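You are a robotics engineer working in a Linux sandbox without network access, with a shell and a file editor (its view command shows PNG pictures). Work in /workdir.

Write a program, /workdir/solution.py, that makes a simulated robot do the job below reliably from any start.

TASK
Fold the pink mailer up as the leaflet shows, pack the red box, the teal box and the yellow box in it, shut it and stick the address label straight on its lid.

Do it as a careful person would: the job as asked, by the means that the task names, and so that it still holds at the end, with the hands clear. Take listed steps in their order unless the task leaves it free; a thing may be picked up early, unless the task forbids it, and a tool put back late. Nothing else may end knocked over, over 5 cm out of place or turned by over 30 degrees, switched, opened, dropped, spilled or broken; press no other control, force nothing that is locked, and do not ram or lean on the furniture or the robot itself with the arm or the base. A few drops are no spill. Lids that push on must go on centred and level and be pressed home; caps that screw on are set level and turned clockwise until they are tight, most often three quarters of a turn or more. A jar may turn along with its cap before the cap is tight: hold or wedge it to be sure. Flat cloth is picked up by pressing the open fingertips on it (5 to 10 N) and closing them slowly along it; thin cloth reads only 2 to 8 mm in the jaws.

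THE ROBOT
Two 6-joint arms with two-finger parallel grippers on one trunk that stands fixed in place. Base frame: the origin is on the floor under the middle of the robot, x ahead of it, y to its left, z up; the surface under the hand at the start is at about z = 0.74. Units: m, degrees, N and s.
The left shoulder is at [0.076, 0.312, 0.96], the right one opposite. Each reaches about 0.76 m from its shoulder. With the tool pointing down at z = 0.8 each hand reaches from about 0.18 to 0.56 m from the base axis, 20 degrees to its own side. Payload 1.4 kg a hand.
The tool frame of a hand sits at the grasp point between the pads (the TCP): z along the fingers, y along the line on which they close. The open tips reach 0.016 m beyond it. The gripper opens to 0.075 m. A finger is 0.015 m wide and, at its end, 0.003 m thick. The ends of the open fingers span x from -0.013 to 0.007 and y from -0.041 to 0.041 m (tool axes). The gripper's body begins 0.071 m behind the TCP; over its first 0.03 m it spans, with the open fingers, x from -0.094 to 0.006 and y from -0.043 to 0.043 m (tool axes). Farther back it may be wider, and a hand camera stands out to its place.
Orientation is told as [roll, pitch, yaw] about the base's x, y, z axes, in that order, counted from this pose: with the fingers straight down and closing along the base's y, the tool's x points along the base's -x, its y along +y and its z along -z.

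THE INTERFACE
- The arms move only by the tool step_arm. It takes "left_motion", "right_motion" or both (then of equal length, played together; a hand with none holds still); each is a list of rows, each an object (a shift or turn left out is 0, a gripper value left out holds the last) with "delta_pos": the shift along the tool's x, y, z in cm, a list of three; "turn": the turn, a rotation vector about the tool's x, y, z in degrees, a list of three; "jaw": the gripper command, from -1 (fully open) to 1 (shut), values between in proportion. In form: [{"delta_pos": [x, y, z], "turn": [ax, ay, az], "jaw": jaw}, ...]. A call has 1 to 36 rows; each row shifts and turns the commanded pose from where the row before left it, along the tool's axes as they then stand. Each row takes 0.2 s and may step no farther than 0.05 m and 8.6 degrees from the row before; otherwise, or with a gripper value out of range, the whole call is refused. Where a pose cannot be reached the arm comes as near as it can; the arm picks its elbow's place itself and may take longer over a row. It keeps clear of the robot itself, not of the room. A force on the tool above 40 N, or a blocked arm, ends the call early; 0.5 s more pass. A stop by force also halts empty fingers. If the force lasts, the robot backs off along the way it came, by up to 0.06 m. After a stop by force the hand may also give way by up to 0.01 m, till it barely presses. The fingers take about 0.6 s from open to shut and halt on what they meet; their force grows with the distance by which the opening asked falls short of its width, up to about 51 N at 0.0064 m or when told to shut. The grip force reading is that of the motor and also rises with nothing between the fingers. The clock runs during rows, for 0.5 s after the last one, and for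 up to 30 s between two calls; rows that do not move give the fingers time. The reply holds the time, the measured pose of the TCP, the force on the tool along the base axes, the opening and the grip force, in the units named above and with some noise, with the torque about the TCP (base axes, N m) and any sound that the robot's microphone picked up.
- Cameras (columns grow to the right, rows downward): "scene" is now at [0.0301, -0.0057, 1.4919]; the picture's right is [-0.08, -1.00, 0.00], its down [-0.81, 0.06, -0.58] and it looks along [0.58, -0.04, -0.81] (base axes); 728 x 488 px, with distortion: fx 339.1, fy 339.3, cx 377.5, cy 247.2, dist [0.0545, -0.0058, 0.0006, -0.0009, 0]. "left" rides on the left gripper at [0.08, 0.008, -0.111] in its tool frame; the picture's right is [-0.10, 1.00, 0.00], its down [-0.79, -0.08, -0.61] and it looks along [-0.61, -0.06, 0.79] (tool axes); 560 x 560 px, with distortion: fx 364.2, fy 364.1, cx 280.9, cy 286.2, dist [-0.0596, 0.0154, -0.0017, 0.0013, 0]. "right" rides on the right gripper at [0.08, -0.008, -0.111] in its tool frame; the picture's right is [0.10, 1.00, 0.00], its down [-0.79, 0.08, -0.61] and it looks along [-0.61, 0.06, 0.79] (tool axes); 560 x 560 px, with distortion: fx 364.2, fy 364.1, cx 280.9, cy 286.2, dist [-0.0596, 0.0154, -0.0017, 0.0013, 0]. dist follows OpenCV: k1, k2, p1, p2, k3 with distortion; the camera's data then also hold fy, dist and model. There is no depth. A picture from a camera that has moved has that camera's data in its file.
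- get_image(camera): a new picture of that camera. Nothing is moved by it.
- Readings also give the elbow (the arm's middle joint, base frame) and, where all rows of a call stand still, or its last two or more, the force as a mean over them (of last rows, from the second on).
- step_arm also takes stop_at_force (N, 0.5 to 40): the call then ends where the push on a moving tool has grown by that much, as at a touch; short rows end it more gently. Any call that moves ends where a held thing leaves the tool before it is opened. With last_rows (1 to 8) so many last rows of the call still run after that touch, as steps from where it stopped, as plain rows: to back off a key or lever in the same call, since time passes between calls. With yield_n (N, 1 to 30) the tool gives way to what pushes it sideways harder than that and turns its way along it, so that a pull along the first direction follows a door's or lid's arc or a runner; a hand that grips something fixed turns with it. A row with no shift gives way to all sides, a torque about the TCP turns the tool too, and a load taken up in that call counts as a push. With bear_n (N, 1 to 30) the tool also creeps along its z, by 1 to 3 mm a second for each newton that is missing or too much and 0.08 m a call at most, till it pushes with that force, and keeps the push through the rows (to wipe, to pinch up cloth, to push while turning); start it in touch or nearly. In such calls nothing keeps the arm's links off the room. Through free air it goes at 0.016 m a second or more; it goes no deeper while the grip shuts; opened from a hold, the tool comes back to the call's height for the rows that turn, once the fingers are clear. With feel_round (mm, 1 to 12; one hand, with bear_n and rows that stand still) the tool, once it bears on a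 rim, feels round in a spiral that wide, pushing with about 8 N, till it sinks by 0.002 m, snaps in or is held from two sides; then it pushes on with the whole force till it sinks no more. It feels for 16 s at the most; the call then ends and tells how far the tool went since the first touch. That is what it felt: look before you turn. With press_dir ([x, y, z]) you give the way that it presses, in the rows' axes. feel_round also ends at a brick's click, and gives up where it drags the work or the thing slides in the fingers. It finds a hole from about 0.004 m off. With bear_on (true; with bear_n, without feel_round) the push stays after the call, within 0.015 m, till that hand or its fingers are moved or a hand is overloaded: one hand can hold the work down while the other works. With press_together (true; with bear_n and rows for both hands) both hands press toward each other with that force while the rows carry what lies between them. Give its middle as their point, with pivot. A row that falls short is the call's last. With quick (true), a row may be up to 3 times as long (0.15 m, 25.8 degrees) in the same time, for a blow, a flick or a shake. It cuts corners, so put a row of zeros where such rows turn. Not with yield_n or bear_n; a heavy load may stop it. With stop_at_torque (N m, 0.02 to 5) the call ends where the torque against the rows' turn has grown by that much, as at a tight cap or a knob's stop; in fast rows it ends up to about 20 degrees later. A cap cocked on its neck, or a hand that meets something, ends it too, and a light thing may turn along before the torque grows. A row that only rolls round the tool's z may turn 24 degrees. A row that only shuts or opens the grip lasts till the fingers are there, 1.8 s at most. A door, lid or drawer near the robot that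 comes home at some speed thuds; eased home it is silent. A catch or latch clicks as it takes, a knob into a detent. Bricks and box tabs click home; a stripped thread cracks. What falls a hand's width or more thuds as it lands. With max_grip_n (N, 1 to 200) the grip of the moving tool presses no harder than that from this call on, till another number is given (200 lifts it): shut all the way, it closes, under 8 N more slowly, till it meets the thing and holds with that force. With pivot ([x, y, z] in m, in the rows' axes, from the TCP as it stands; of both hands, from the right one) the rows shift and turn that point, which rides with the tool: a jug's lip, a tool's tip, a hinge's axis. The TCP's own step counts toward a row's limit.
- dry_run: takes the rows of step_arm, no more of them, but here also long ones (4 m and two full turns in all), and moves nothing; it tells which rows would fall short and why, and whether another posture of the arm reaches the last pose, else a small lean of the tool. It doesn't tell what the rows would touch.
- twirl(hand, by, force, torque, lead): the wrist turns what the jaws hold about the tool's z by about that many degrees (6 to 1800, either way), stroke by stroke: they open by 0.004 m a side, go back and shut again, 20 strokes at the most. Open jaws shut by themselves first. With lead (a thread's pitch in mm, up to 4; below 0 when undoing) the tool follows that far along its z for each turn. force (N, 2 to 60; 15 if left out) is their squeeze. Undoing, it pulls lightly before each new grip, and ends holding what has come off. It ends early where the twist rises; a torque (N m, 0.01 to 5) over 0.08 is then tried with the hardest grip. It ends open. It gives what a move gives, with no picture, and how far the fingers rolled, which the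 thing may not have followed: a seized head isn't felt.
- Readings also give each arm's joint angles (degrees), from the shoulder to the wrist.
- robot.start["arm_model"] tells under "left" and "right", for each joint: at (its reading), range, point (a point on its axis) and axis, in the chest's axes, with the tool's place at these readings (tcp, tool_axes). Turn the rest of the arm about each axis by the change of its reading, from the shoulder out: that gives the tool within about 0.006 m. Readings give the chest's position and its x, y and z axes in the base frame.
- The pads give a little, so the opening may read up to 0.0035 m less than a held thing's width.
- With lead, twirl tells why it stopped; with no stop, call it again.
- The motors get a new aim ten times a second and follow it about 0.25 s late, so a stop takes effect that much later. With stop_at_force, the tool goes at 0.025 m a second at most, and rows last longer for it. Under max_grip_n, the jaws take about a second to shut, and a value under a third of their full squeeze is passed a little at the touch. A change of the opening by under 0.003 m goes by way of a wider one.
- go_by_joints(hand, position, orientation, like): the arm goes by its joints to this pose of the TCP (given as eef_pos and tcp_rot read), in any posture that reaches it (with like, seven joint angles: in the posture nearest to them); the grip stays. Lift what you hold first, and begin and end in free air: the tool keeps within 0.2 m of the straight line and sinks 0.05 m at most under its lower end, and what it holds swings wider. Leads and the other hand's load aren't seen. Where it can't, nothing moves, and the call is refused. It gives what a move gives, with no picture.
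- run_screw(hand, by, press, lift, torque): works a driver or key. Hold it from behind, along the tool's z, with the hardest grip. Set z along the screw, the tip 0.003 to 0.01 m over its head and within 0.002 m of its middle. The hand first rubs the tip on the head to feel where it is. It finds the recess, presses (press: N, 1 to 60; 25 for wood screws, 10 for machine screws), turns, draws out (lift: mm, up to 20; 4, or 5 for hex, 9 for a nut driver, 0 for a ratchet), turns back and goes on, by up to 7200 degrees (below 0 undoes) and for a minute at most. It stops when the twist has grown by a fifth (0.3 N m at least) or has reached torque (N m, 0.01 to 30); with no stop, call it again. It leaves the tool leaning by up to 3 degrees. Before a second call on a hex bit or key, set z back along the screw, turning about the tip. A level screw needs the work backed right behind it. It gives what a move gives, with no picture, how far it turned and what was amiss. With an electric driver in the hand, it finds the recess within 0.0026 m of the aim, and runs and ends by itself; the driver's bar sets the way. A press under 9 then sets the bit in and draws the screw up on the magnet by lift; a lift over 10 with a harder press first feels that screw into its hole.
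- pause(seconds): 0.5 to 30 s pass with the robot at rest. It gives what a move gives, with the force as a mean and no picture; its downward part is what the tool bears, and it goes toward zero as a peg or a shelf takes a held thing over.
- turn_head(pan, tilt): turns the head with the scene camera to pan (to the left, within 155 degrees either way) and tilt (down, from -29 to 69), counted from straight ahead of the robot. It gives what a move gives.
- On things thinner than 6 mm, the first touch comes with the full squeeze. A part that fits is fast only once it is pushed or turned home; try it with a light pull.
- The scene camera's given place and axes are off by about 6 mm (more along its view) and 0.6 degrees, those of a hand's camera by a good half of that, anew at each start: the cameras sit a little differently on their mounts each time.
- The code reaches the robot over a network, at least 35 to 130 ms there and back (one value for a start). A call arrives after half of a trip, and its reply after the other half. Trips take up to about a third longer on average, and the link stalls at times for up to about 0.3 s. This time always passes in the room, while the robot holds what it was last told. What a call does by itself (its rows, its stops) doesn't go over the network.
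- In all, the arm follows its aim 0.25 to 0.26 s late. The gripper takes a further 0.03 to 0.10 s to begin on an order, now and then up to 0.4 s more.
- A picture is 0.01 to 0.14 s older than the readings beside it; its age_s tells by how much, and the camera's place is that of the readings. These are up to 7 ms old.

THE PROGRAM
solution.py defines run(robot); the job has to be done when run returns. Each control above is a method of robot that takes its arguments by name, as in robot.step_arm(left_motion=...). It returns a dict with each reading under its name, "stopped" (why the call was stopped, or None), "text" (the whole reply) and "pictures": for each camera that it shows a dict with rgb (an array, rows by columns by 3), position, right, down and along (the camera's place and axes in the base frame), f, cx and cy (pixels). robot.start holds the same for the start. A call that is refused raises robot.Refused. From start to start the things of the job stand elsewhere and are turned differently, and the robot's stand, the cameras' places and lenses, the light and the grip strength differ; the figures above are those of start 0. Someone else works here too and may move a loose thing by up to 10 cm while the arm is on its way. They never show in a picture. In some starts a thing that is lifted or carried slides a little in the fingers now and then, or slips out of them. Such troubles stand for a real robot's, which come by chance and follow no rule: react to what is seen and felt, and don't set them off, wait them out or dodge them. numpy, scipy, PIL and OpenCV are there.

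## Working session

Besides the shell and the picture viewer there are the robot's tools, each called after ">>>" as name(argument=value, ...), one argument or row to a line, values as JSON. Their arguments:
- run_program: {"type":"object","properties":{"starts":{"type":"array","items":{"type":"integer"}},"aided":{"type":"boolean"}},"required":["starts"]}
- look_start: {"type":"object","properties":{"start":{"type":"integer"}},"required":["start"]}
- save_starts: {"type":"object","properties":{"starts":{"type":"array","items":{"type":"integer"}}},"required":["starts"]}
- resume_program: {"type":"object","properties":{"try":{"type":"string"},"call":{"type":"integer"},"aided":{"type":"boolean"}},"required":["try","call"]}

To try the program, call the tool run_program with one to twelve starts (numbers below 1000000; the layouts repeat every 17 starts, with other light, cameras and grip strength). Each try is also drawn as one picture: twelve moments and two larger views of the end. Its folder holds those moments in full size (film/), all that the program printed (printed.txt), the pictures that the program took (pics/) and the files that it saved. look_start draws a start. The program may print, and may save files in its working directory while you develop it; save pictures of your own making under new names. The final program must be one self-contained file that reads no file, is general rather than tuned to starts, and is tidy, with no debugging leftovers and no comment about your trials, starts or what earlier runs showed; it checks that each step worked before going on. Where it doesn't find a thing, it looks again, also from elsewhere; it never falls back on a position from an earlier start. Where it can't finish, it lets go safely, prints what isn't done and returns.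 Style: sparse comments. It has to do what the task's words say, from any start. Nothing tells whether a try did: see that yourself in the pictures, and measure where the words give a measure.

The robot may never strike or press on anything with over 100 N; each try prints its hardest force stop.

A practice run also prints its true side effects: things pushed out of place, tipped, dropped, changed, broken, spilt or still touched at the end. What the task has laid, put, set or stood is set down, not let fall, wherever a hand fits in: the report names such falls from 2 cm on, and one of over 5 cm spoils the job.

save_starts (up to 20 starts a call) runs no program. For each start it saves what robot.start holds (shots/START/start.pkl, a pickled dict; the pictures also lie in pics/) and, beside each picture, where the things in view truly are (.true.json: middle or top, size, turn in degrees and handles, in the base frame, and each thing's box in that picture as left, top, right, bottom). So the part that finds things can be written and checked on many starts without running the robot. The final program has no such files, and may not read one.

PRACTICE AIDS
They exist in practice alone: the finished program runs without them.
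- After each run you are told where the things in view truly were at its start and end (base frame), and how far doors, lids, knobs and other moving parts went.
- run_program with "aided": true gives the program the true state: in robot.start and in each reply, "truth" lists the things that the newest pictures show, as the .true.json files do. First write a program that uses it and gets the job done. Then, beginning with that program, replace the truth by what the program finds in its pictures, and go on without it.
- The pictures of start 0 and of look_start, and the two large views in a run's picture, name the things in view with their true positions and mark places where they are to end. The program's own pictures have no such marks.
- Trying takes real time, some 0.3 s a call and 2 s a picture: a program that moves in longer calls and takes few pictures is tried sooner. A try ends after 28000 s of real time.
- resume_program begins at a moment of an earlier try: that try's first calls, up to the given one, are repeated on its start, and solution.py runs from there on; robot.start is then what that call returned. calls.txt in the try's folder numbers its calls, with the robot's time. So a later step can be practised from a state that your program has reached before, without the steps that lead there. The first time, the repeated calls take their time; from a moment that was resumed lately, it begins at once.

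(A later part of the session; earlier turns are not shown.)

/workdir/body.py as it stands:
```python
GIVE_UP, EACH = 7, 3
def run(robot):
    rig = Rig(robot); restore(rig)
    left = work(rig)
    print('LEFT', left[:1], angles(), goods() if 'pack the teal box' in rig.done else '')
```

```bash
cd /workdir && wc -l src/*.py body.py dbg.py && cat src/g_move.py
```

```text
   181 src/a_kin.py
    82 src/b_model.py
   174 src/c_vis.py
   195 src/d_rig.py
    75 src/e_cal.py
   247 src/f_plan.py
   232 src/g_move.py
   182 src/h_fold.py
   162 src/i_side.py
   197 src/j_pack.py
   108 src/k_shut.py
   129 src/l_label.py
    59 src/m_run.py
     5 body.py
    67 dbg.py
  2095 total


FREE = (0, 0, 0)


def estimate(view, state, loose, shapes):
    """The best fit to a scene picture of any of the shapes, near the mailer's last place or else farther off."""
    votes, fits = pinkness(view), []
    for wide in (False, True):
        for k, shape in enumerate(shapes or [{}]):
            free = {**dict.fromkeys(loose, 3), **dict.fromkeys(shape, 7)}
            guess = {**state, **shape}
            if wide:
                guess = locate(view, guess, guess['a'] + np.arange(-60, 61, 5), 0.2)
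            for _ in range(2):
                fit = Fit(view, unfold(view, guess, free), {**FLAT, **free}, (0.0005, 0.05), (10, 6, 4, 4))
                guess = {**guess, **{k: fit.state[k] for k in FLAT}}
                fits.append((votes[view.fill(outlines(fit.state)) > 0].sum() * fit.share ** 0.25 * (0.99 if k else 1), fit))
        best = max(fits, key=lambda f: f[0])[1]
        if best.share > 0.88:
            break
    return best


def look(rig, shapes=(), share=0.7):
    """Updates the mailer's place and the creases that the shapes name. Gives the picture if it agreed."""
    view = rig.view()
    fit = estimate(view, rig.mailer, rig.loose, shapes)
    note('   look', rig.nview, 's', np.array([(fit.state[k] - rig.mailer[k]) * (1000 if k in 'xy' else 1) for k in 'xya']), *[f'{short(k)}{fit.state.get(k, 0):.0f}' for k in sorted(fit.keys[3:])], fit.count, fit.share, '|', mtruth(), angles() if shapes else '')
    if fit.count < 60 or fit.share < share - 0.15 * (fit.count > 180):
        return None
    named = set(FLAT).union(*shapes, [name for name in rig.loose if 'ear' in name])
    rig.mailer = {**rig.mailer, **{name: fit.state[name] for name in named}}
    return view


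def peek(m, shapes=({},)):
    """The best fit of any of the shapes to a picture from a frame's hand, if it agrees."""
    rig, view = m.rig, m.rig.view(m.arm)
    fits = [Fit(view, {**rig.mailer, **shape}, {**FLAT, **dict.fromkeys(rig.loose, 3), **dict.fromkeys(shape, 7)}, (0.004, 0.4)) for shape in shapes]
    fit = max(fits, key=lambda fit: fit.share * fit.count ** 0.5)
    note('   peek', rig.nview, m.arm.name[0], np.array([(fit.state[k] - rig.mailer[k]) * (1000 if k in 'xy' else 1) for k in 'xya']), 'e', fit.e * [1000, 1000, 1000, 1, 1, 1], *[f'{short(k)}{fit.state[k]:.0f}' for k in shapes[0]], fit.count, fit.share, '|', mtruth())
    return fit if fit.count >= 25 and fit.share >= 0.66 and apart(place_of(fit.state), place_of(rig.mailer)) < 0.024 else None


def sight(m, shapes=({},)):
    """Sets a frame to what its hand's camera sees, so that the arm's errors drop out."""
    fit = peek(m, shapes)
    if fit:
        m.thing = dict(zip('xyza', np.insert(place_of(fit.state), 2, 0) - fit.e[[0, 1, 2, 5]]))
    return fit


def verify(rig):
    """Tells whether the head's camera sees the mailer, which must be where it was."""
    before = place_of(rig.mailer)
    seen = look(rig, share=0.6)
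    if apart(place_of(rig.mailer), before) > 0.02:
        raise Trouble('the mailer has moved')
    return seen


def check(m):
    """A last look before a hand goes in."""
    if not sight(m):
        if not verify(m.rig) and m.rig.tries < 2:
            raise Trouble('the mailer cannot be seen')
        m.thing = m.rig.mailer


def overlook(rig):
    park(rig, *rig.arms)
    shapes = list(rig.shapes)
    for share in (0.7, 0.65, 0.55):
        view = look(rig, shapes, share)
        if view:
            rig.table, rig.shapes = survey(view, rig.mailer), ()
            return view
        shapes = [{**{name: rig.mailer[name] for name in rig.loose}, **shape} for shape in [*rig.shapes, {}]]
    raise Hopeless('the mailer is out of sight or out of shape')


def reaching(arm, tip):
    """A hand that leans towards its shoulder as far as it must to get there."""
    out = tip - shoulder(arm.side)
    lean = -unit(bearing(out)) * np.interp(norm(out[:2]), [0.3, 0.42, 0.5, 0.58, 0.65], [0, 8, 18, 33, 48])
    return tool(np.clip(bearing(out), -25, 25), *lean[:2])


LID = 62.5
ON_BLANK = np.vstack([corners((-25, 25), (-175, -122, -60, 0, 60, 122, 175), (0,)), corners((87, 145, 195), (-50, 0, 50), (0,))]) / 1000
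ON_FRONT = np.array([-0.058 * X])
ON_LID = corners((-36, 0, 38), (-69, 69), (LID,)) / 1000


def drag(rig, path, spots):
    """Slides the mailer under two fingertips, as far along the path as one hold reaches."""
    if any(arm.load for arm in rig.arms):
        raise Trouble('no hand is free to slide the mailer')
    P = spread(spots + TABLE * Z, path)[0]
    R = [np.array([[reaching(arm, p) for p in row] for row in P]) for arm in rig.arms]
    far = [norm((P - shoulder(arm.side))[..., :2]) for arm in rig.arms]
    ok = [(leeway(rig, arm, P, axes) > 6) & (r < 0.56) for arm, axes, r in zip(rig.arms, R, far)]
    A, B = (balls(arm.side, P, axes) for arm, axes in zip(rig.arms, R))
    span = norm(spots[:, None] - spots)
    clear = (between(A[:, :, None], B[:, None]) > 0.04) & (A[:, :, None, 4, 1] - B[:, None, :, 4, 1] > 0.1)
    good = np.cumprod(ok[0][:, :, None] & ok[1][:, None] & clear & (span > 0.135), axis=0)
    strain = (good * (np.maximum(far[0] - 0.44, 0)[:, :, None] + np.maximum(far[1] - 0.44, 0)[:, None])).max(0)
    pair = np.unravel_index(np.argmax(good.sum(0) * span - 5 * strain), span.shape)
    n = good[:, pair[0], pair[1]].sum()
    note('drag', spots[pair[0]] * 1000, spots[pair[1]] * 1000, n)
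    if n < 2:
        raise Trouble('the hands cannot slide the mailer')
    tracks = {arm: (P[:n, i], axes[:n, i]) for arm, axes, i in zip(rig.arms, R, pair)}
    travel(rig, {arm: (p[0] + 0.08 * Z, axes[0], SHUT) for arm, (p, axes) in tracks.items()})
    verify(rig)
    rig.move({arm: [(p[0] + 0.012 * Z,)] for arm, (p, axes) in tracks.items()}, free=True)
    rig.move({arm: [(p[0],), (None, None, None, -6 * Z)] for arm, (p, axes) in tracks.items()}, speed=0.05)
    every = int(np.clip(0.015 / max(norm(np.diff(p, axis=0)).max() for p, axes in tracks.values()), 1, n - 1))
    paths = {}
    for arm, (p, axes) in tracks.items():
        way = np.gradient(p, axis=0)
        push = 3 * way / (norm(way)[:, None] + 1e-6) - 6 * Z
        paths[arm] = [(None, None, None, push[0])] + [(p[k], axes[k], None, push[k]) for k in (*range(every, n - 1, every), n - 1)]
    rig.move(paths, speed=0.2, tag='dragged')
    rig.move({arm: [(None, None, None, -2 * Z), (arm.pose()[0] + 0.07 * Z, None, None, 0 * Z)] for arm in rig.arms})
    rig.mailer = {**rig.mailer, **dict(zip('xya', path[n * 2 // 3]))}


def work_free(rig):
    """If the gift board lies on the blank, one hand holds it while the other draws the blank out."""
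    view = overlook(rig)
    board = morph(tinted(view, 'board'), cv2.MORPH_OPEN, 3) & (view.hidden == 0)
    overlap = board & morph(view.fill(outlines(rig.mailer)), cv2.MORPH_ERODE, 3)
    note('   overlap', overlap.sum())
    if overlap.sum() < 40 or rig.tries > 1:
        return True
    stuck = view.onto(np.argwhere(overlap).mean(0)[::-1], TABLE)[0]
    bare = view.onto(np.argwhere(morph(board, cv2.MORPH_ERODE, 7))[::5, ::-1], TABLE + BOARD)
    bare = bare[(norm(bare - stuck) < 0.25) & (bare[:, 0] > rig.table.near + 0.04)]
    spots = spread(ON_BLANK + TABLE * Z, place_of(rig.mailer)[None])[0][0]
    pulls = (spots - stuck) * 0.06 / norm(spots - stuck)[:, None]
    axes = np.array([reaching(rig.right, p) for p in spots])
    merit = np.minimum(np.minimum(leeway(rig, rig.right, spots + pulls, axes), leeway(rig, rig.right, spots, axes)), 10)
    k = np.argmax(merit + np.minimum(standing(rig, place_of(rig.mailer) + pulls)[0], 20) / 2 - 40 * abs(norm(spots - stuck) - 0.22))
    pin = bare[np.argmin(np.maximum(norm((bare - shoulder(1))[:, :2]), 0.4) - 0.5 * np.minimum(norm(bare - spots[k]), 0.3) + 0.2 * norm(bare - stuck))]
    note('   free', stuck * 1000, pin * 1000, spots[k] * 1000, merit[k])
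    tips = {rig.left: (pin, reaching(rig.left, pin)), rig.right: (spots[k], axes[k])}
    travel(rig, {arm: (p + 0.08 * Z, R, SHUT) for arm, (p, R) in tips.items()})
    rig.move({arm: [(p + 0.012 * Z,)] for arm, (p, R) in tips.items()}, free=True)
    rig.move({arm: [(p,), (None, None, None, -7 * Z)] for arm, (p, R) in tips.items()}, speed=0.05)
    rig.move({rig.right: [(spots[k] + pulls[k], None, None, 50 * pulls[k] - 7 * Z)]}, speed=0.06, tag='drawn')
    rig.move({arm: [(None, None, None, -2 * Z), (arm.pose()[0] + 0.07 * Z, None, None, 0 * Z)] for arm in rig.arms})
    rig.mailer = {**rig.mailer, **dict(zip('xya', place_of(rig.mailer) + 0.75 * pulls[k]))}


def clamp(m, point):
    """Shuts the fingers on card."""
    m.go((*point[:3], None, SHUT), wait=3, tag='clamp')
    if not 0.0006 < m.arm.width < 0.006:
        raise Trouble('the fingers missed the card')


def take(hold):
    m, (above, low) = hold.frame, hold.points[:2]
    m.reach(above)
    check(m)
    m.go((*above[:2], 60), (*above[:2], low[2]), speed=0.08, free=True)
    clamp(m, low)


def let_go(hold):
    above, low = hold.points[:2]
    z = hold.frame.tip()[2]
    hold.frame.go((*low[:2], z, low[3], above[4], FREE), (*low[:2], z), (*above[:2], z + 6), above)


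PLACES_ON_FRONT = [(-55, 32), (-45, 32), (-45, 40), (-35, 32), (-35, 40), (-22, 32), (-22, 41)]


def carry(rig, path):
    """Grips the standing front wall and leads the mailer along the path, as far as one grip reaches."""
    hands = [(heading, 0, lean) for heading in (90, -90) for lean in (-25, -10, 0, 15, 30)]
    ways = [way for arm in rig.arms if not arm.load for flip in (1, -1) for way in grasps(Frame(rig, arm, flip=flip), hands, PLACES_ON_FRONT[1:])]
    spare = np.minimum.accumulate(np.array([way.margin(path) for way in ways]), axis=1)
    counts = (spare > 4).sum(1)
    k = np.argmax([n + min(row[n - 1], 15) / 20 - abs(way.points[0][3][2]) / 200 for n, row, way in zip(counts, spare, ways)] + rig.whim(len(ways)) / 10)
    hold, n = ways[k], counts[k]
    note('carry', hold.arm.name, hold.frame.flip, hold.points[1], n)
    if n < 3:
        raise Trouble('no hand can take the mailer by its front wall')
    take(hold)
    x, y, z, hand = hold.points[1]
    m, path = hold.frame, path[:n]
    off = place_of(m.thing) - path[0]
    off[2] = wrap(off[2])
    things = [{**m.thing, **dict(zip('xya', place))} for place in path + np.linspace(off, 0, n)]
    poses = [m.path([(x, y, max(z + 2, m.tip()[2] - 3), hand)], thing)[0][:2] for thing in things]
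    every = max(1, int(1 / max(norm(poses[1][0] - poses[0][0]) / 0.025, abs(path[1, 2] - path[0, 2]) / 6, 0.1)))
    marks, arm = [0, *range(every, n - 1, every), n - 1], hold.arm
    for leg in [marks[:1], *(marks[k:k + 4] for k in range(1, len(marks), 4)), marks[-1:], marks[-1:]]:
        lag = (arm.aim()[0] - arm.pose()[0]) * [1, 1, 0]
        rig.move({arm: [(poses[k][0] + lag, poses[k][1]) for k in leg]}, tag='led')
    rig.mailer = {**rig.mailer, **dict(zip('xya', path[-1]))}
    m.thing = {**things[-1], 'x': things[-1]['x'] + lag[0], 'y': things[-1]['y'] + lag[1]}
    let_go(hold)


def covered(rig):
    return rig.mailer['back'] + rig.mailer['lid'] > 118


def arrange(rig, *jobs, least=7):
    """Brings the mailer to where the first job can be done, and gives the best ways of doing it."""
    path = None
    for attempt in range(7):
        here = place_of(rig.mailer)
        score = margins(jobs[0], here[None])[0]
        there = path is not None and apart(path[-1], here) < 0.013
        if score.max() > max(least + min(rig.tries, 2) - attempt, 3) or there and score.max() > 4:
            best = np.unravel_index(np.argmax(np.minimum(score, 15) + score / 100 + rig.whim(*score.shape)), score.shape)
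            note('   ways', *best, score[best])
            return [ways[k] for ways, k in zip(jobs[0], best)]
        spots = ON_LID if covered(rig) else ON_FRONT if rig.mailer['front'] > 35 else ON_BLANK
        path = best_path(rig, jobs, spots)
        note('goal', path[-1] * [1000, 1000, 1], score.max(), margins(jobs[0], path[-1:]).max(), standing(rig, path)[0].min())
        if spots is ON_FRONT:
            carry(rig, path)
        else:
            drag(rig, path, spots)
        overlook(rig)
    raise Trouble('the mailer could not be brought within reach')
```

```bash
cd /workdir && cat src/j_pack.py && cat tmp/t4.py && cat src/m_run.py && cat body.py
```

```text
GOODS = {'teal': np.array([0.05, 0.05, 0.02]), 'yellow': np.array([0.055, 0.045, 0.018]), 'red': np.array([0.1, 0.04, 0.018])}
BOARD, FLOOR = 0.01, 0.0016


def blobs(view, mask, least):
    """The outlines of a mask's larger parts: each filled, and as points where nothing hides it."""
    mask = morph(morph(mask & (view.hidden == 0), cv2.MORPH_OPEN, 3), cv2.MORPH_CLOSE, 5)
    near = cv2.dilate(cv2.copyMakeBorder(view.hidden[1:-1, 1:-1], 1, 1, 1, 1, cv2.BORDER_CONSTANT, value=255), np.ones((5, 5), np.uint8))
    found = cv2.findContours(mask.astype(np.uint8), cv2.RETR_EXTERNAL, cv2.CHAIN_APPROX_NONE)[0]
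    for line in sorted(found, key=cv2.contourArea, reverse=True)[:6]:
        edge = line[near[line[:, 0, 1], line[:, 0, 0]] == 0, 0]
        if cv2.contourArea(line) > least and len(edge) > 20:
            yield cv2.drawContours(np.zeros_like(near), [line], 0, 1, -1) > 0, edge[::1 + len(edge) // 120].astype(float)


def outside(points, P):
    n = (np.roll(P, -1, 0) - P)[:, ::-1] * [1, -1]
    return dot(points[:, None] - P, n / (norm(n)[:, None] + 1e-9)).max(1)


def fit_cuboid(view, blob, size, pose, start, firm=0.02):
    """Fits the values for pose(values) to a blob that holds a box's top and any part of its shaded sides.
    Gives how well they agree, how much of the top is in view, and the values."""
    region, edge = blob

    def hulls(x):
        centre, R = pose(x)
        uv = view.project(corners(*np.outer(size, [-0.5, 0.5])) @ R.T + centre)
        return [P[cv2.convexHull(P.astype(np.float32), returnPoints=False)[:, 0]] for P in (uv[1::2], uv)]

    def miss(x):
        top, whole = (outside(edge, P) + 0.7 for P in hulls(x))
        return np.r_[np.minimum(top, 0) + np.maximum(whole, 0) + 0.03 * whole, firm * (x - start)]
    x = least_squares(miss, start, loss='soft_l1', max_nfev=20).x
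    top, whole = (cv2.fillConvexPoly(np.zeros_like(view.hidden), np.round(P * 8).astype(np.int32), 1, shift=3) > 0 for P in hulls(x))
    seen = top & (view.hidden == 0)
    return (seen & region).sum() / (1 + (seen | region & ~whole).sum()), seen.sum() / (1 + cv2.contourArea(hulls(x)[0].astype(np.float32))), x


def tinted(view, name):
    r, g, b = np.moveaxis(view.log - view.white, -1, 0)
    return {'teal': (r - g < -0.1) & (b - g > -0.2), 'yellow': (b - g < -0.3) & (r - g < 0.38), 'red': (r - g > 0.45) & (abs(b - g) < 0.25),
            'board': (g < np.percentile(g, 90) - 0.5) & (r - g < 0.3) & (b - g > 0.3 * (r - g) - 0.01)}[name]


def see_box(view, name):
    """The place of a box that lies flat, or None. Cloths have the same colours, so off the board the fit must be better."""
    size, best, board = GOODS[name], (0.7, None), tinted(view, 'board')
    for blob in blobs(view, tinted(view, name), 120):
        ring = morph(blob[0], cv2.MORPH_DILATE, 13) & ~morph(blob[0], cv2.MORPH_DILATE, 5) & (view.hidden == 0)
        level = BOARD if board[ring].sum() > 0.3 * ring.sum() else 0
        z = TABLE + level + size[2] / 2
        centre = view.onto(np.argwhere(blob[0]).mean(0)[::-1], z)[0]
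        area = blob[0].sum() * (norm(centre - view.p) / view.K[0, 0]) ** 2 / size[0] / size[1]
        if norm(centre - shoulder(1)) > 0.78 or not 0.2 < area < 2.5:
            continue
        for a in range(0, 180, 30):
            share, seen, x = fit_cuboid(view, blob, size, lambda x: (centre + x * [0.001, 0.001, 0], turn(Z, x[2])), np.r_[0, 0, a])
            if seen > (0.5 if level else 0.9) and share + 5 * level > best[0]:
                best = (share + 5 * level, dict(zip('xya', (*centre[:2] + x[:2] / 1000, x[2])), level=level))
    return best[1]


def vantages(rig, arm):
    """Pictures of the table: from the head, with the head turned, then from above with a hand."""
    park(rig, *rig.arms)
    yield rig.view()
    rig.call('turn_head', pan=25 * arm.side, tilt=60)
    view = rig.view()
    rig.call('turn_head', pan=0, tilt=60)
    yield view
    for x, y in ((0.3, 0.36), (0.42, 0.36), (0.36, 0.14)):
        travel(rig, {arm: (np.array([x, y * arm.side - 0.09, 0.97]), tool(0, nod=15), OPEN)})
        yield rig.view(arm)


def find(rig, arm, see, what):
    for view in vantages(rig, arm):
        found = see(view)
        if found:
            return found
    raise Trouble(f'the {what} was not found')


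# for each box: the place of the middle of its back face in the mailer, and the hands that may put it there
SLOTS = {'teal': ((57, -37), [(0, 0, 7, 40)]), 'yellow': ((57, 28), [(0, 0, 0, 40)]),
         'red': ((-3, 0), [(heading, 10, 0, nod) for heading in (90, -90) for nod in (0, 15, 30)])}


def bite(hand, z=0):
    """From a box's foot to the fingertips."""
    return unit(hand[0]) * hand[3] / 8 + Z * (z + 9 - hand[3] / 20)


def slot_ways(rig, name):
    (u, v), hands = SLOTS[name]
    return [Way(Frame(rig, rig.left, u, v), [(*bite(hand, 85) - 24 * X, hand), tuple(bite(hand) - 24 * X)]) for hand in hands]


def pack_job(rig, name):
    return [slot_ways(rig, name)]


def grips(rig, name, box):
    """Margin, frame at the box, width and way into the mailer for each possible grip, the best first."""
    out, arm, here = [], rig.left, place_of(rig.mailer)[None]
    for way, turned in product(slot_ways(rig, name), (0, 90, 180, 270)):
        hand = way.points[0][3]
        width = GOODS[name][int((hand[0] + turned) % 180 == 0)]
        m = Frame(rig, arm, way=turned, thing=box)
        pick = Way(m, [(*bite(hand, box['level'] * 1000 + z), (hand[0], 0, 0, hand[3])) for z in (60, 0)])
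        if width < 0.06:
            out.append((min(pick.margin(place_of(box)[None], 1)[0], way.margin(here)[0]), pick, width, way))
    return sorted(out, key=lambda g: -min(g[0], 10) - g[0] / 50 - g[2] * 200)


def fetch(rig, name, box):
    """Hooks two fingertips behind a box that lies too far off, and draws it nearer."""
    arm, level = rig.left, box['level'] * 1000
    out = np.array([box['x'], box['y'], 0]) - shoulder(arm.side) * [1, 1, 0]
    quarter = round(wrap(bearing(out) - box['a']) / 90)
    m, x = Frame(rig, arm, way=90 * quarter, thing=box), GOODS[name][quarter % 2] * 500
    if norm(out) < 0.48:
        raise Trouble(f'the {name} box lies where it cannot be gripped')
    m.reach((x + 22, 0, level + 60, (0, 0, 0, 42), 0.035))
    m.go((x + 22, 0, level + 9), speed=0.06, free=True)
    m.go((x + 4 - min(130, (norm(out) - 0.46) * 1000), 0, level + 9), speed=0.06)
    m.go((*m.tip() + (15, 0, 0),), (*m.tip() + (15, 0, 70),))


def pick_up(rig, name):
    arm = rig.left
    box = find(rig, arm, lambda view: see_box(view, name), name + ' box')
    margin, pick, width, way = grips(rig, name, box)[0]
    note('box', name, place_of(box) * [1000, 1000, 1], box['level'] * 1000, margin, width * 1000, pick.points[0][3])
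    if margin < 2:
        return fetch(rig, name, box)
    m, (above, low) = pick.frame, pick.points
    m.reach((*above, min(OPEN, width + 0.024)))
    m.go((*low[:2], low[2] + 30), speed=0.08, free=True)
    seen = see_box(rig.view(arm), name) or see_box(rig.view(), name)
    if seen is None or norm(place_of(seen)[:2] - place_of(box)[:2]) > 0.015:
        return m.go(above)
    note('   seen', (place_of(seen) - place_of(box)) * [1000, 1000, 1], seen['level'])
    box.update({k: (box[k] + seen[k]) / 2 for k in 'xy'})
    m.go((*low[:2], low[2] + 20), low, speed=0.06, tag='down')
    m.go((*low, SHUT), wait=3, tag='grip')
    held = abs(arm.width + 0.001 - width) < 0.004
    m.go(*[(*low, OPEN)] * (3 - 3 * held), (*low[:2], 75), speed=0.1, free=True, tag='lifted')
    if held and arm.width > width - 0.005:
        size = min((GOODS[name], GOODS[name][[1, 0, 2]]), key=lambda size: abs(size[1] - width))
        arm.load, rig.carried = size[0] / 2, (size, way.points[0][3])


def lay_in(rig, name):
    """Sets the held box down in its place."""
    size, hand = rig.carried
    look(rig)
    way = arrange(rig, [[way for way in slot_ways(rig, name) if way.points[0][3] == hand]], least=1)[0]
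    m, arm, above = way.frame, way.arm, way.points[0]
    width, depth = size[1], size[hand[0] // 90 % 2] * 1000
    m.reach(above)
    if arm.width < width - 0.005:
        arm.load = 0
        return
    check(m)
    tilt = tool(*hand) @ tool(0, nod=hand[3]).T
    height = -(corners(*np.outer(size, [-500, 500])) @ tilt.T)[:, 2].min()
    x, y, z = [-depth / 2, 0, FLOOR * 1000 + height] + tilt @ (bite((0, 0, 0, hand[3])) - Z * size[2] * 500)
    clear = -18 if hand[0] == 0 else 0
    m.go((x + clear, y, z + 75, hand), (x + clear, y, z + 26), speed=0.06, tag='in')
    m.go((x + clear, y, z + 3), (x, y, z + 2), (x, y, z, None, None, (0, 0, -2)), speed=0.04, tag='laid')
    if m.tip()[2] > z + 5:
        m.go((x, y, z), wait=5, max_grip_n=3, tag='ease')
    m.go((x, y, z, None, width + 0.005, FREE), wait=3, max_grip_n=200, tag='open')
    m.go((x, y, 35), (x + clear, y, 100), speed=0.08, free=True, tag='out')
    arm.load = 0


def packed(rig, name):
    """Whether a scene picture shows the box's colour within the mailer's rim."""
    view = overlook(rig)
    Q = turn(Z, rig.mailer['a'])
    inside = view.fill([np.array([[-54, -84, 62], [58, -84, 62], [58, 84, 62], [-54, 84, 62]]) / 1000 @ Q.T + place_of(rig.mailer) * [1, 1, 0] + TABLE * Z]) > 0
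    note('   packed', (morph(tinted(view, name), cv2.MORPH_OPEN, 3) & inside).sum())
    return (morph(tinted(view, name), cv2.MORPH_OPEN, 3) & inside).sum() > 150


def pack(rig, name):
    if not rig.left.load:
        arrange(rig, pack_job(rig, name), *[pack_job(rig, other) for other in GOODS])
        pick_up(rig, name)
    if rig.left.load:
        lay_in(rig, name)
        return packed(rig, name)
exec(open('/workdir/plan.py').read())
exec(open('/workdir/tv.py').read().split('np.set_printoptions')[1].split('\n',1)[1])
import pickle,glob,json,re
for d in sorted(glob.glob('runs/09[12]_start*')):
    L=open(d+'/log.txt').read(); n=int(re.search(r'== calibrate the right arm: call \d+ t [\d.]+ view (\d+)',L)[1]); v=load(d[5:]+'/.',n) if 0 else None
    dd=pickle.load(open(f'{d}/v{n:03d}.pkl','rb')); v=View.__new__(View); v.__dict__.update(dd); v.rgb=cv2.imdecode(dd['rgb'],1); v.hidden=cv2.imdecode(dd['hidden'],0); v.log=np.log(cv2.GaussianBlur(v.rgb.astype(np.float32),(0,0),0.7)+3); v.red=v.log[...,0]-v.log[...,1]
    board=morph(tinted(v,'board'),cv2.MORPH_OPEN,3)&(v.hidden==0); ov=board&morph(v.fill(outlines(v.state)),cv2.MORPH_ERODE,3)
    s=int(d.split('start')[1]); out=''
    if d.startswith('runs/092') or s in (5,8,13,15):
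        rig=layout(s); rig.mailer=dict(v.state); rig.table=survey(v,v.state); rig.mailer.update(front=52,flap=20); job=back_job(rig); g=best_path(rig,[job],ON_FRONT); out=f"{(g[-1]*[1000,1000,1]).round()} m{margins(job,g[-1:]).max():.1f} s{standing(rig,g[-1:])[0][0]:.0f} path{standing(rig,g[3:])[0].min():.0f}"
    print(d[5:],ov.sum(),out)


def prepare(rig):
    rig.call('turn_head', pan=0, tilt=60)
    park(rig, *rig.arms)
    find_blank(rig)
    return True


def tune(rig, side):
    before = place_of(rig.mailer)
    calibrate(rig, rig.left if side > 0 else rig.right)
    overlook(rig)
    return apart(place_of(rig.mailer), before) < 0.003


STEPS = [('find the mailer', prepare), ('calibrate the left arm', tune, 1), ('calibrate the right arm', tune, -1),
         ('draw the mailer clear', work_free), ('raise the front wall', front_wall, 96), ('fold the back wall', back_wall), ('crease the front wall', front_wall, 146),
         ('fold the left ears in', ears, 1), ('fold the right ears in', ears, -1),
         ('roll the right wall', side_wall, -1), ('roll the left wall', side_wall, 1),
         *[(f'pack the {name} box', pack, name) for name in GOODS],
         ('fold the left wing', wing, 1), ('fold the right wing', wing, -1), ('shut the lid', shut), ('stick the label on', stick_label)]


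def attempt(rig, act, args):
    """Does a step once; after trouble, the hands draw back and the mailer is looked over."""
    try:
        return act(rig, *args)
    except Hopeless:
        raise
    except Exception as trouble:
        note('TROUBLE', trouble if isinstance(trouble, Trouble) else __import__('traceback').format_exc()[-700:], mtruth(), angles())
        withdraw(rig)
        if act is not prepare:
            with suppress(Stop):
                overlook(rig)


def work(rig):
    again = 0
    for k, (name, act, *args) in enumerate(STEPS):
        if name in rig.done: continue
        try:
            for rig.tries in range(7):
                note('--', name, rig.tries or '')
                if attempt(rig, act, args):
                    break
                again += 1
                mark(rig, name + ' (not yet)')
                if again > GIVE_UP or rig.tries >= EACH: raise Hopeless('given up')
            else:
                raise Hopeless('it failed again and again')
        except Hopeless as trouble:
            note('TROUBLE hopeless', trouble, mtruth(), angles())
            withdraw(rig)
            return [step[0] for step in STEPS[k:]]
        rig.done.add(name)
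        mark(rig, name)
    return []
GIVE_UP, EACH = 7, 3
def run(robot):
    rig = Rig(robot); restore(rig)
    left = work(rig)
    print('LEFT', left[:1], angles(), goods() if 'pack the teal box' in rig.done else '')
```

```bash
cd /workdir && cat src/c_vis.py src/b_model.py && cat tv.py
```

```text
class View:
    """A picture with the pose of its camera. An error e shifts that by e[:3] and turns it by e[3:]."""

    def __init__(self, pic):
        self.rgb = pic['rgb']
        self.K = np.array([[pic['f'], 0, pic['cx']], [0, pic.get('fy', pic['f']), pic['cy']], [0, 0, 1.0]])
        self.D = np.array(pic.get('dist', [0] * 5), float)
        self.R = Rot.from_matrix(np.array([pic['right'], pic['down'], pic['along']], float).T).as_matrix()
        self.p = np.array(pic['position'], float)
        self.pivot = np.zeros(3)
        self.log = np.log(cv2.GaussianBlur(self.rgb.astype(np.float32), (0, 0), 0.7) + 3)
        self.red = self.log[..., 0] - self.log[..., 1]
        self.hidden = np.zeros(self.red.shape, np.uint8)

    def moved(self, e):
        if e is None:
            return self.p, self.R
        Q = turn(e[3:])
        return self.p + self.pivot - Q @ self.pivot + e[:3], Q @ self.R

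    def project(self, P, e=None):
        p, R = self.moved(e)
        C = (np.reshape(P, (-1, 3)) - p) @ R
        x, y = (C[:, :2] / np.maximum(C[:, 2:], 0.01)).T
        r = np.minimum(x * x + y * y, 2.2)
        k1, k2, p1, p2, k3 = self.D
        bent = np.c_[x * k + 2 * p1 * x * y + p2 * (r + 2 * x * x), y * k + p1 * (r + 2 * y * y) + 2 * p2 * x * y]
        return (bent * self.K[[0, 1], [0, 1]] + self.K[:2, 2]).reshape(np.shape(P)[:-1] + (2,))

    def onto(self, uv, z):
        flat = cv2.undistortPoints(np.array(uv, float).reshape(-1, 1, 2), self.K, self.D).reshape(-1, 2)
        rays = np.c_[flat, np.ones(len(flat))] @ self.R.T
        return self.p + rays * ((z - self.p[2]) / rays[:, 2])[:, None]

    @staticmethod
    def sample(img, uv):
        uv = np.asarray(uv, np.float32)
        grid = uv[:, None] if uv.ndim == 2 else uv
        out = cv2.remap(img, grid[..., 0], grid[..., 1], cv2.INTER_LINEAR, borderMode=cv2.BORDER_REPLICATE)
        return out.reshape(uv.shape[:-1] + img.shape[2:])

    def open_at(self, uv):
        h, w = self.red.shape
        return (uv > 2).all(-1) & (uv < [w - 3, h - 3]).all(-1) & (self.sample(self.hidden, uv) == 0)

    def fill(self, polygons, e=None):
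        mask = np.zeros(self.red.shape, np.uint8)
        for P in polygons:
            P = np.linspace(P, np.roll(P, -1, 0), 5, endpoint=False).transpose(1, 0, 2).reshape(-1, 3)
            cv2.fillPoly(mask, [np.round(np.clip(self.project(P, e), -4000, 4000) * 8).astype(np.int32)], 255, shift=3)
        return mask

    def hide(self, parts):
        for P in parts:
            P = P[(P - self.p) @ self.R[:, 2] > 0.02]
            if len(P) > 2:
                cv2.fillConvexPoly(self.hidden, cv2.convexHull(np.clip(self.project(P), -4000, 4000).astype(np.int32)), 255)
        self.hidden = cv2.dilate(self.hidden, np.ones((7, 7), np.uint8))


def silhouette(view, state, e=None):
    """Rim points of the mailer that should stand out against the room: index, pixel, outward normal."""
    P, along = rim(state)
    uv = view.project(P, e)
    n = (view.project(P + along * 0.001, e) - uv)[:, ::-1] * [1, -1]
    n /= norm(n)[:, None] + 1e-9
    mask = view.fill(outlines(state), e)
    ahead, behind = (np.max([view.sample(mask, uv + n * s * k) for k in (2.5, 5)], 0) > 127 for s in (1, -1))
    n[ahead] *= -1
    i = np.flatnonzero((ahead != behind) & view.open_at(uv) & ((P - view.p) @ view.R[:, 2] > 0.03))
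    return i, uv[i], n[i]


def find_edges(view, uv, n, reach):
    """How far along n the picture goes from pink to something bright that is not pink."""
    t = np.arange(-reach - 3, reach + 4.0)
    line = uv[:, None] + n[:, None] * t[:, None]
    red, light, seen = view.sample(view.red, line), view.sample(view.log[..., 0], line), view.open_at(line)
    slope = red[:, 2:-4] - red[:, 4:-2]
    gain = light[:, 6:] - light[:, :-6]
    least = np.where(light[:, 6:] > np.log(250), 0.06, 0.11)
    ok = (red[:, :-6] - red[:, 6:] > least) & (gain > -0.3) & (gain < 0.9) & seen[:, 6:] & seen[:, :-6]
    score = np.where(ok, slope, 0) * np.exp(-0.8 * (t[3:-3] / reach) ** 2)
    r, k = np.arange(len(uv)), score.argmax(1)
    a, b, c = (slope[r, np.clip(k + d, 0, 2 * reach)] for d in (-1, 0, 1))
    return k - reach + np.clip((a - c) / (2 * np.minimum(a - 2 * b + c, -1e-6)), -0.5, 0.5), score[r, k] > 0.006


class Fit:
    """Fits the values named in `free` (name: how far it may be off) and the camera's error to the silhouette."""

    def __init__(self, view, state, free, camera, reaches=(24, 16, 10, 6, 4)):
        self.start, self.keys = dict(state), list(free)
        self.scale = np.array(list(free.values()) + [camera[0]] * 3 + [camera[1]] * 3)
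        self.state, self.e, self.count, self.share = dict(state), np.zeros(6), 0, 0.0
        x = np.zeros(len(self.scale))
        for reach in reaches:
            i, uv, n = silhouette(view, *self.unpack(x))
            if len(i) < 15:
                return
            d, ok = find_edges(view, uv, n, reach)
            if ok.sum() < 15:
                return
            i, n, goal = i[ok], n[ok], (uv + n * d[:, None])[ok]

            def miss(x):
                state, e = self.unpack(x)
                return ((view.project(rim(state)[0][i], e) - goal) * n).sum(1)
            r = miss(x)
            J = np.array([miss(x + 0.01 * u) - r for u in np.eye(len(x))]).T / 0.01
            step = np.zeros(len(x))
            for part in (0.5, 0.3, 0.2, 0.2):
                soft = max(part * reach, 1.5)
                w = (1 + ((r + J @ step) / soft) ** 2) ** -2 / (1.5 + 0.4 * soft) ** 2
                info = J.T @ (J * w[:, None])
                step = -np.linalg.solve(info + np.eye(len(x)), J.T @ (w * r) + x)
            x = x + step
        self.state, self.e = self.unpack(x)
        self.info = info / np.outer(self.scale, self.scale)
        self.spread = dict(zip(self.keys, np.sqrt(np.diag(np.linalg.inv(info + np.eye(len(x))))) * self.scale))
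        self.edges = i, goal, n, miss(x)
        self.count = (abs(self.edges[3]) < 2).sum()
        self.share = self.count / len(ok)

    def unpack(self, x):
        x = x * self.scale
        return {**self.start, **{k: self.start.get(k, 0) + d for k, d in zip(self.keys, x)}}, x[-6:]


CELL = 0.004
GRID = np.stack(np.meshgrid(np.arange(0.0, 0.9, CELL), np.arange(-0.8, 0.7, CELL), [TABLE], indexing='ij'), -1)[:, :, 0]


def table_colour(view):
    uv = view.project(GRID[70:140, 70:290])
    colours = view.sample(view.log, uv)[view.open_at(uv)]
    bright = colours[colours[:, 1] > np.percentile(colours[:, 1], 90) - 0.25]
    red = bright[:, 0] - bright[:, 1]
    return np.median(bright[red < np.percentile(red, 15) + 0.06], 0)


def pinkness(view):
    """1 where the picture shows the mailer's pink, -1 where it does not, 0 where the robot is in the way."""
    r, g, b = np.moveaxis(view.log - table_colour(view), -1, 0)
    pink = (r - g > 0.13) & (r - g < 0.45) & (r > -0.75) & (b - g > -0.12) & (b - g < 0.45 * (r - g) + 0.03)
    return (np.where(pink, 1, -1) * (view.hidden == 0)).astype(np.float32)


def locate(view, state, angles, radius):
    """Slides the mailer's silhouette over the pink of a scene picture, to within `radius` of its last place."""
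    uv = view.project(GRID)
    votes = np.maximum(view.sample(pinkness(view), uv), -0.7) * view.open_at(uv)
    pad = int(radius / CELL)
    votes = cv2.copyMakeBorder(votes, pad, pad, pad, pad, cv2.BORDER_CONSTANT, value=0)
    best = (-np.inf, state)
    for a in angles:
        shape = (view.sample(view.fill(outlines({**state, 'a': a})), uv) / 255).astype(np.float32)
        _, score, _, (j, i) = cv2.minMaxLoc(cv2.matchTemplate(votes, shape, cv2.TM_CCORR))
        if score > best[0]:
            best = (score, {**state, 'x': state['x'] + (i - pad) * CELL, 'y': state['y'] + (j - pad) * CELL, 'a': wrap(a)})
    return best[1]


def unfold(view, state, free):
    """Tries the creases that may be far off one by one, for the silhouette that covers the pink best."""
    votes, start = pinkness(view), state
    for name in 2 * [name for name in NAMES if name in free and (free[name] >= 6 or 'ear' in name)]:
        offs = np.linspace(-4, 4, 17)
        tries = [{**state, name: start[name] + max(free[name], 14 * ('ear' in name)) * k} for k in offs]
        state = tries[np.argmax([votes[view.fill(outlines(s)) > 0].sum() for s in tries] - 3 * offs ** 2)]
    return state


def rect(u0, u1, v0, v1):
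    return [(u0, v0), (u1, v0), (u1, v1), (u0, v1)]


def mirrored(half):
    return half + [(u, -v) for u, v in half[::-1]]


def blank():
    """name: parent, a point of the crease, its direction, outline; mm, u towards the lid, v to the left."""
    panels = {
        'base': (None, (0, 0), (0, 1), rect(-56, 56, -90.7, 90.7)),
        'front': ('base', (-56, 0), (0, 1), mirrored([(-56, 88.5), (-117.5, 88.5), (-117.5, 10), (-110, 7), (-107, 1)])),
        'back': ('base', (56, 0), (0, -1), rect(56, 118, -88.5, 88.5)),
        'lid': ('back', (118, 0), (0, -1), rect(118, 227.3, -82.7, 82.7)),
        'flap': ('lid', (227.3, 0), (0, -1), mirrored([(227.3, 78), (265, 78), (274, 75.5), (281, 69), (283.5, 60)]))}
    ear = [(57.5, 88.5), (115.5, 88.5), (115.5, 108), (111, 120), (100, 138.6), (57.5, 138.6)]
    wing = [(120, 82.7), (222, 82.7), (203, 136), (165, 136), (149, 126), (136, 113.5), (124.5, 99)]
    for n, s in (('L', 1), ('R', -1)):
        for name, parent, v, shape in (
                ('front ear', 'front', 88.5, [(-u, v) for u, v in ear]), ('back ear', 'back', 88.5, ear),
                ('outer', 'base', 90.7, rect(-57, 57, 90.7, 152.3)), ('top', n + 'outer', 152.3, rect(-54, 54, 152.3, 157)),
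                ('inner', n + 'top', 157, [(-53.6, 157), (53.6, 157), (50.8, 217), (-50.8, 217)]), ('wing', 'lid', 82.7, wing)):
            panels[n + name] = (parent, (0, s * v), (s, 0), [(u, s * w) for u, w in shape])
    return panels


PANELS = blank()
NAMES = list(PANELS)
HOME = {'x': 0, 'y': 0, 'a': 0}
SIDES = {1: 'L', -1: 'R'}


def rim_samples():
    out = []
    for i, (_, _, _, shape) in enumerate(PANELS.values()):
        shape = np.array(shape, float)
        for a, b in zip(shape, np.roll(shape, -1, 0)):
            n = int(norm(b - a) / 5)
            out += [[i, *(a + (b - a) * (k + 0.5) / n), 0, *((b - a) / norm(b - a)), 0] for k in range(n)]
    out = np.array(out)
    return out[:, 0].astype(int), out[:, 1:4] / 1000, out[:, 4:]


RIM_PANEL, RIM, RIM_DIR = rim_samples()


def frames(state):
    """Pose of each panel; state holds x, y, a (the way to the lid) and the angles of the creases."""
    out = {'base': (turn(Z, state['a']), np.array([state['x'], state['y'], TABLE + 0.0008]))}
    for name in NAMES[1:]:
        parent, at, axis, _ = PANELS[name]
        R, t = out[parent]
        if state.get(name):
            Q, at = turn([*axis, 0], state[name]), np.array([*at, 0]) / 1000
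            R, t = R @ Q, t + R @ (at - Q @ at)
        out[name] = (R, t)
    return out


def outlines(state):
    return [np.array(PANELS[name][3]) / 1000 @ R[:, :2].T + t for name, (R, t) in frames(state).items()]


def spot(state, name, u, v):
    """Where a point of a panel is, in mm from the middle of the base."""
    R, t = frames({**state, **HOME})[name]
    return R @ [u, v, 0] + (t - TABLE * Z) * 1000


def rim(state):
    R, t = (np.array(x)[RIM_PANEL] for x in zip(*frames(state).values()))
    return np.einsum('nij,nj->ni', R, RIM) + t, np.einsum('nij,nj->ni', R, RIM_DIR)


def surface(state, names=NAMES):
    """Points all over the panels."""
    k = np.linspace(0, 1, 6)[:, None, None]
    P = rim(state)[0]
    return np.vstack([(P[RIM_PANEL == i][::2] * k + P[RIM_PANEL == i].mean(0) * (1 - k)).reshape(-1, 3) for i in map(NAMES.index, names)])
import pickle,glob,sys,os,json,time
for f in sorted(glob.glob('/workdir/src/*.py')):
    exec(compile(open(f).read(),f,'exec'))
np.set_printoptions(precision=4,suppress=True,linewidth=200)
def draw(v,S,fit=None,sc=1):
    im=cv2.resize(v.rgb[:,:,::-1].copy(),None,fx=sc,fy=sc,interpolation=cv2.INTER_CUBIC); e=None if fit is None else fit.e
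    cs,_=cv2.findContours(cv2.resize(v.hidden,None,fx=sc,fy=sc),cv2.RETR_LIST,cv2.CHAIN_APPROX_NONE); cv2.drawContours(im,cs,-1,(0,200,200),1)
    for p in v.project(rim(S)[0],e): cv2.circle(im,tuple(np.clip((p+.5)*sc,-9999,9999).astype(int).tolist()),1,(255,80,0),-1)
    if fit is not None and fit.count:
        for p,r in zip(fit.edges[1],fit.edges[3]): cv2.circle(im,tuple(((p+.5)*sc).astype(int).tolist()),1,(0,255,0) if abs(r)<2 else (0,0,255),-1)
    return im
def sheet(ims,cols,sc=1,path='/workdir/tmp/a.png'):
    ims=[cv2.resize(i,None,fx=sc,fy=sc,interpolation=cv2.INTER_AREA) for i in ims]; H=max(i.shape[0] for i in ims); W=max(i.shape[1] for i in ims)
    ims=[cv2.copyMakeBorder(i,0,H-i.shape[0],0,W-i.shape[1],cv2.BORDER_CONSTANT) for i in ims]
    while len(ims)%cols: ims.append(np.zeros_like(ims[0]))
    cv2.imwrite(path,np.vstack([np.hstack(ims[k:k+cols]) for k in range(0,len(ims),cols)]))
def load(run,n):
    d=pickle.load(open(glob.glob(f'/workdir/runs/{run}*/v{n:03d}.pkl')[0],'rb')); v=View.__new__(View); v.__dict__.update(d)
    v.rgb=cv2.imdecode(d['rgb'],1); v.hidden=cv2.imdecode(d['hidden'],0); v.log=np.log(cv2.GaussianBlur(v.rgb.astype(np.float32),(0,0),0.7)+3); v.red=v.log[...,0]-v.log[...,1]; return v
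TN={'front':'front wall','back':'back wall','lid':'lid','flap':'tuck flap'}
for n,w in (('L','left '),('R','right ')): TN.update({n+'front ear':w+'front ear',n+'back ear':w+'back ear',n+'outer':w+'outer wall',n+'top':w+'wall top',n+'inner':w+'inner wall',n+'wing':w+'lid wing'})
def tstate(v): return {**v.state,**{k:v.truth[t]['now'] for k,t in TN.items() if t in v.truth}}
def shot(s):
    st=pickle.load(open(f'/workdir/shots/{s}/start.pkl','rb')); v=View(st['pictures']['scene']); arms=Arm('left',st),Arm('right',st); v.hide(arms[0].parts()+arms[1].parts())
    T={t['name']:t for t in (lambda j: j if isinstance(j,list) else j.get('things',j))(json.load(open(glob.glob(f'/workdir/shots/{s}/pics/*scene.true.json')[0])))}
    return v,T
```

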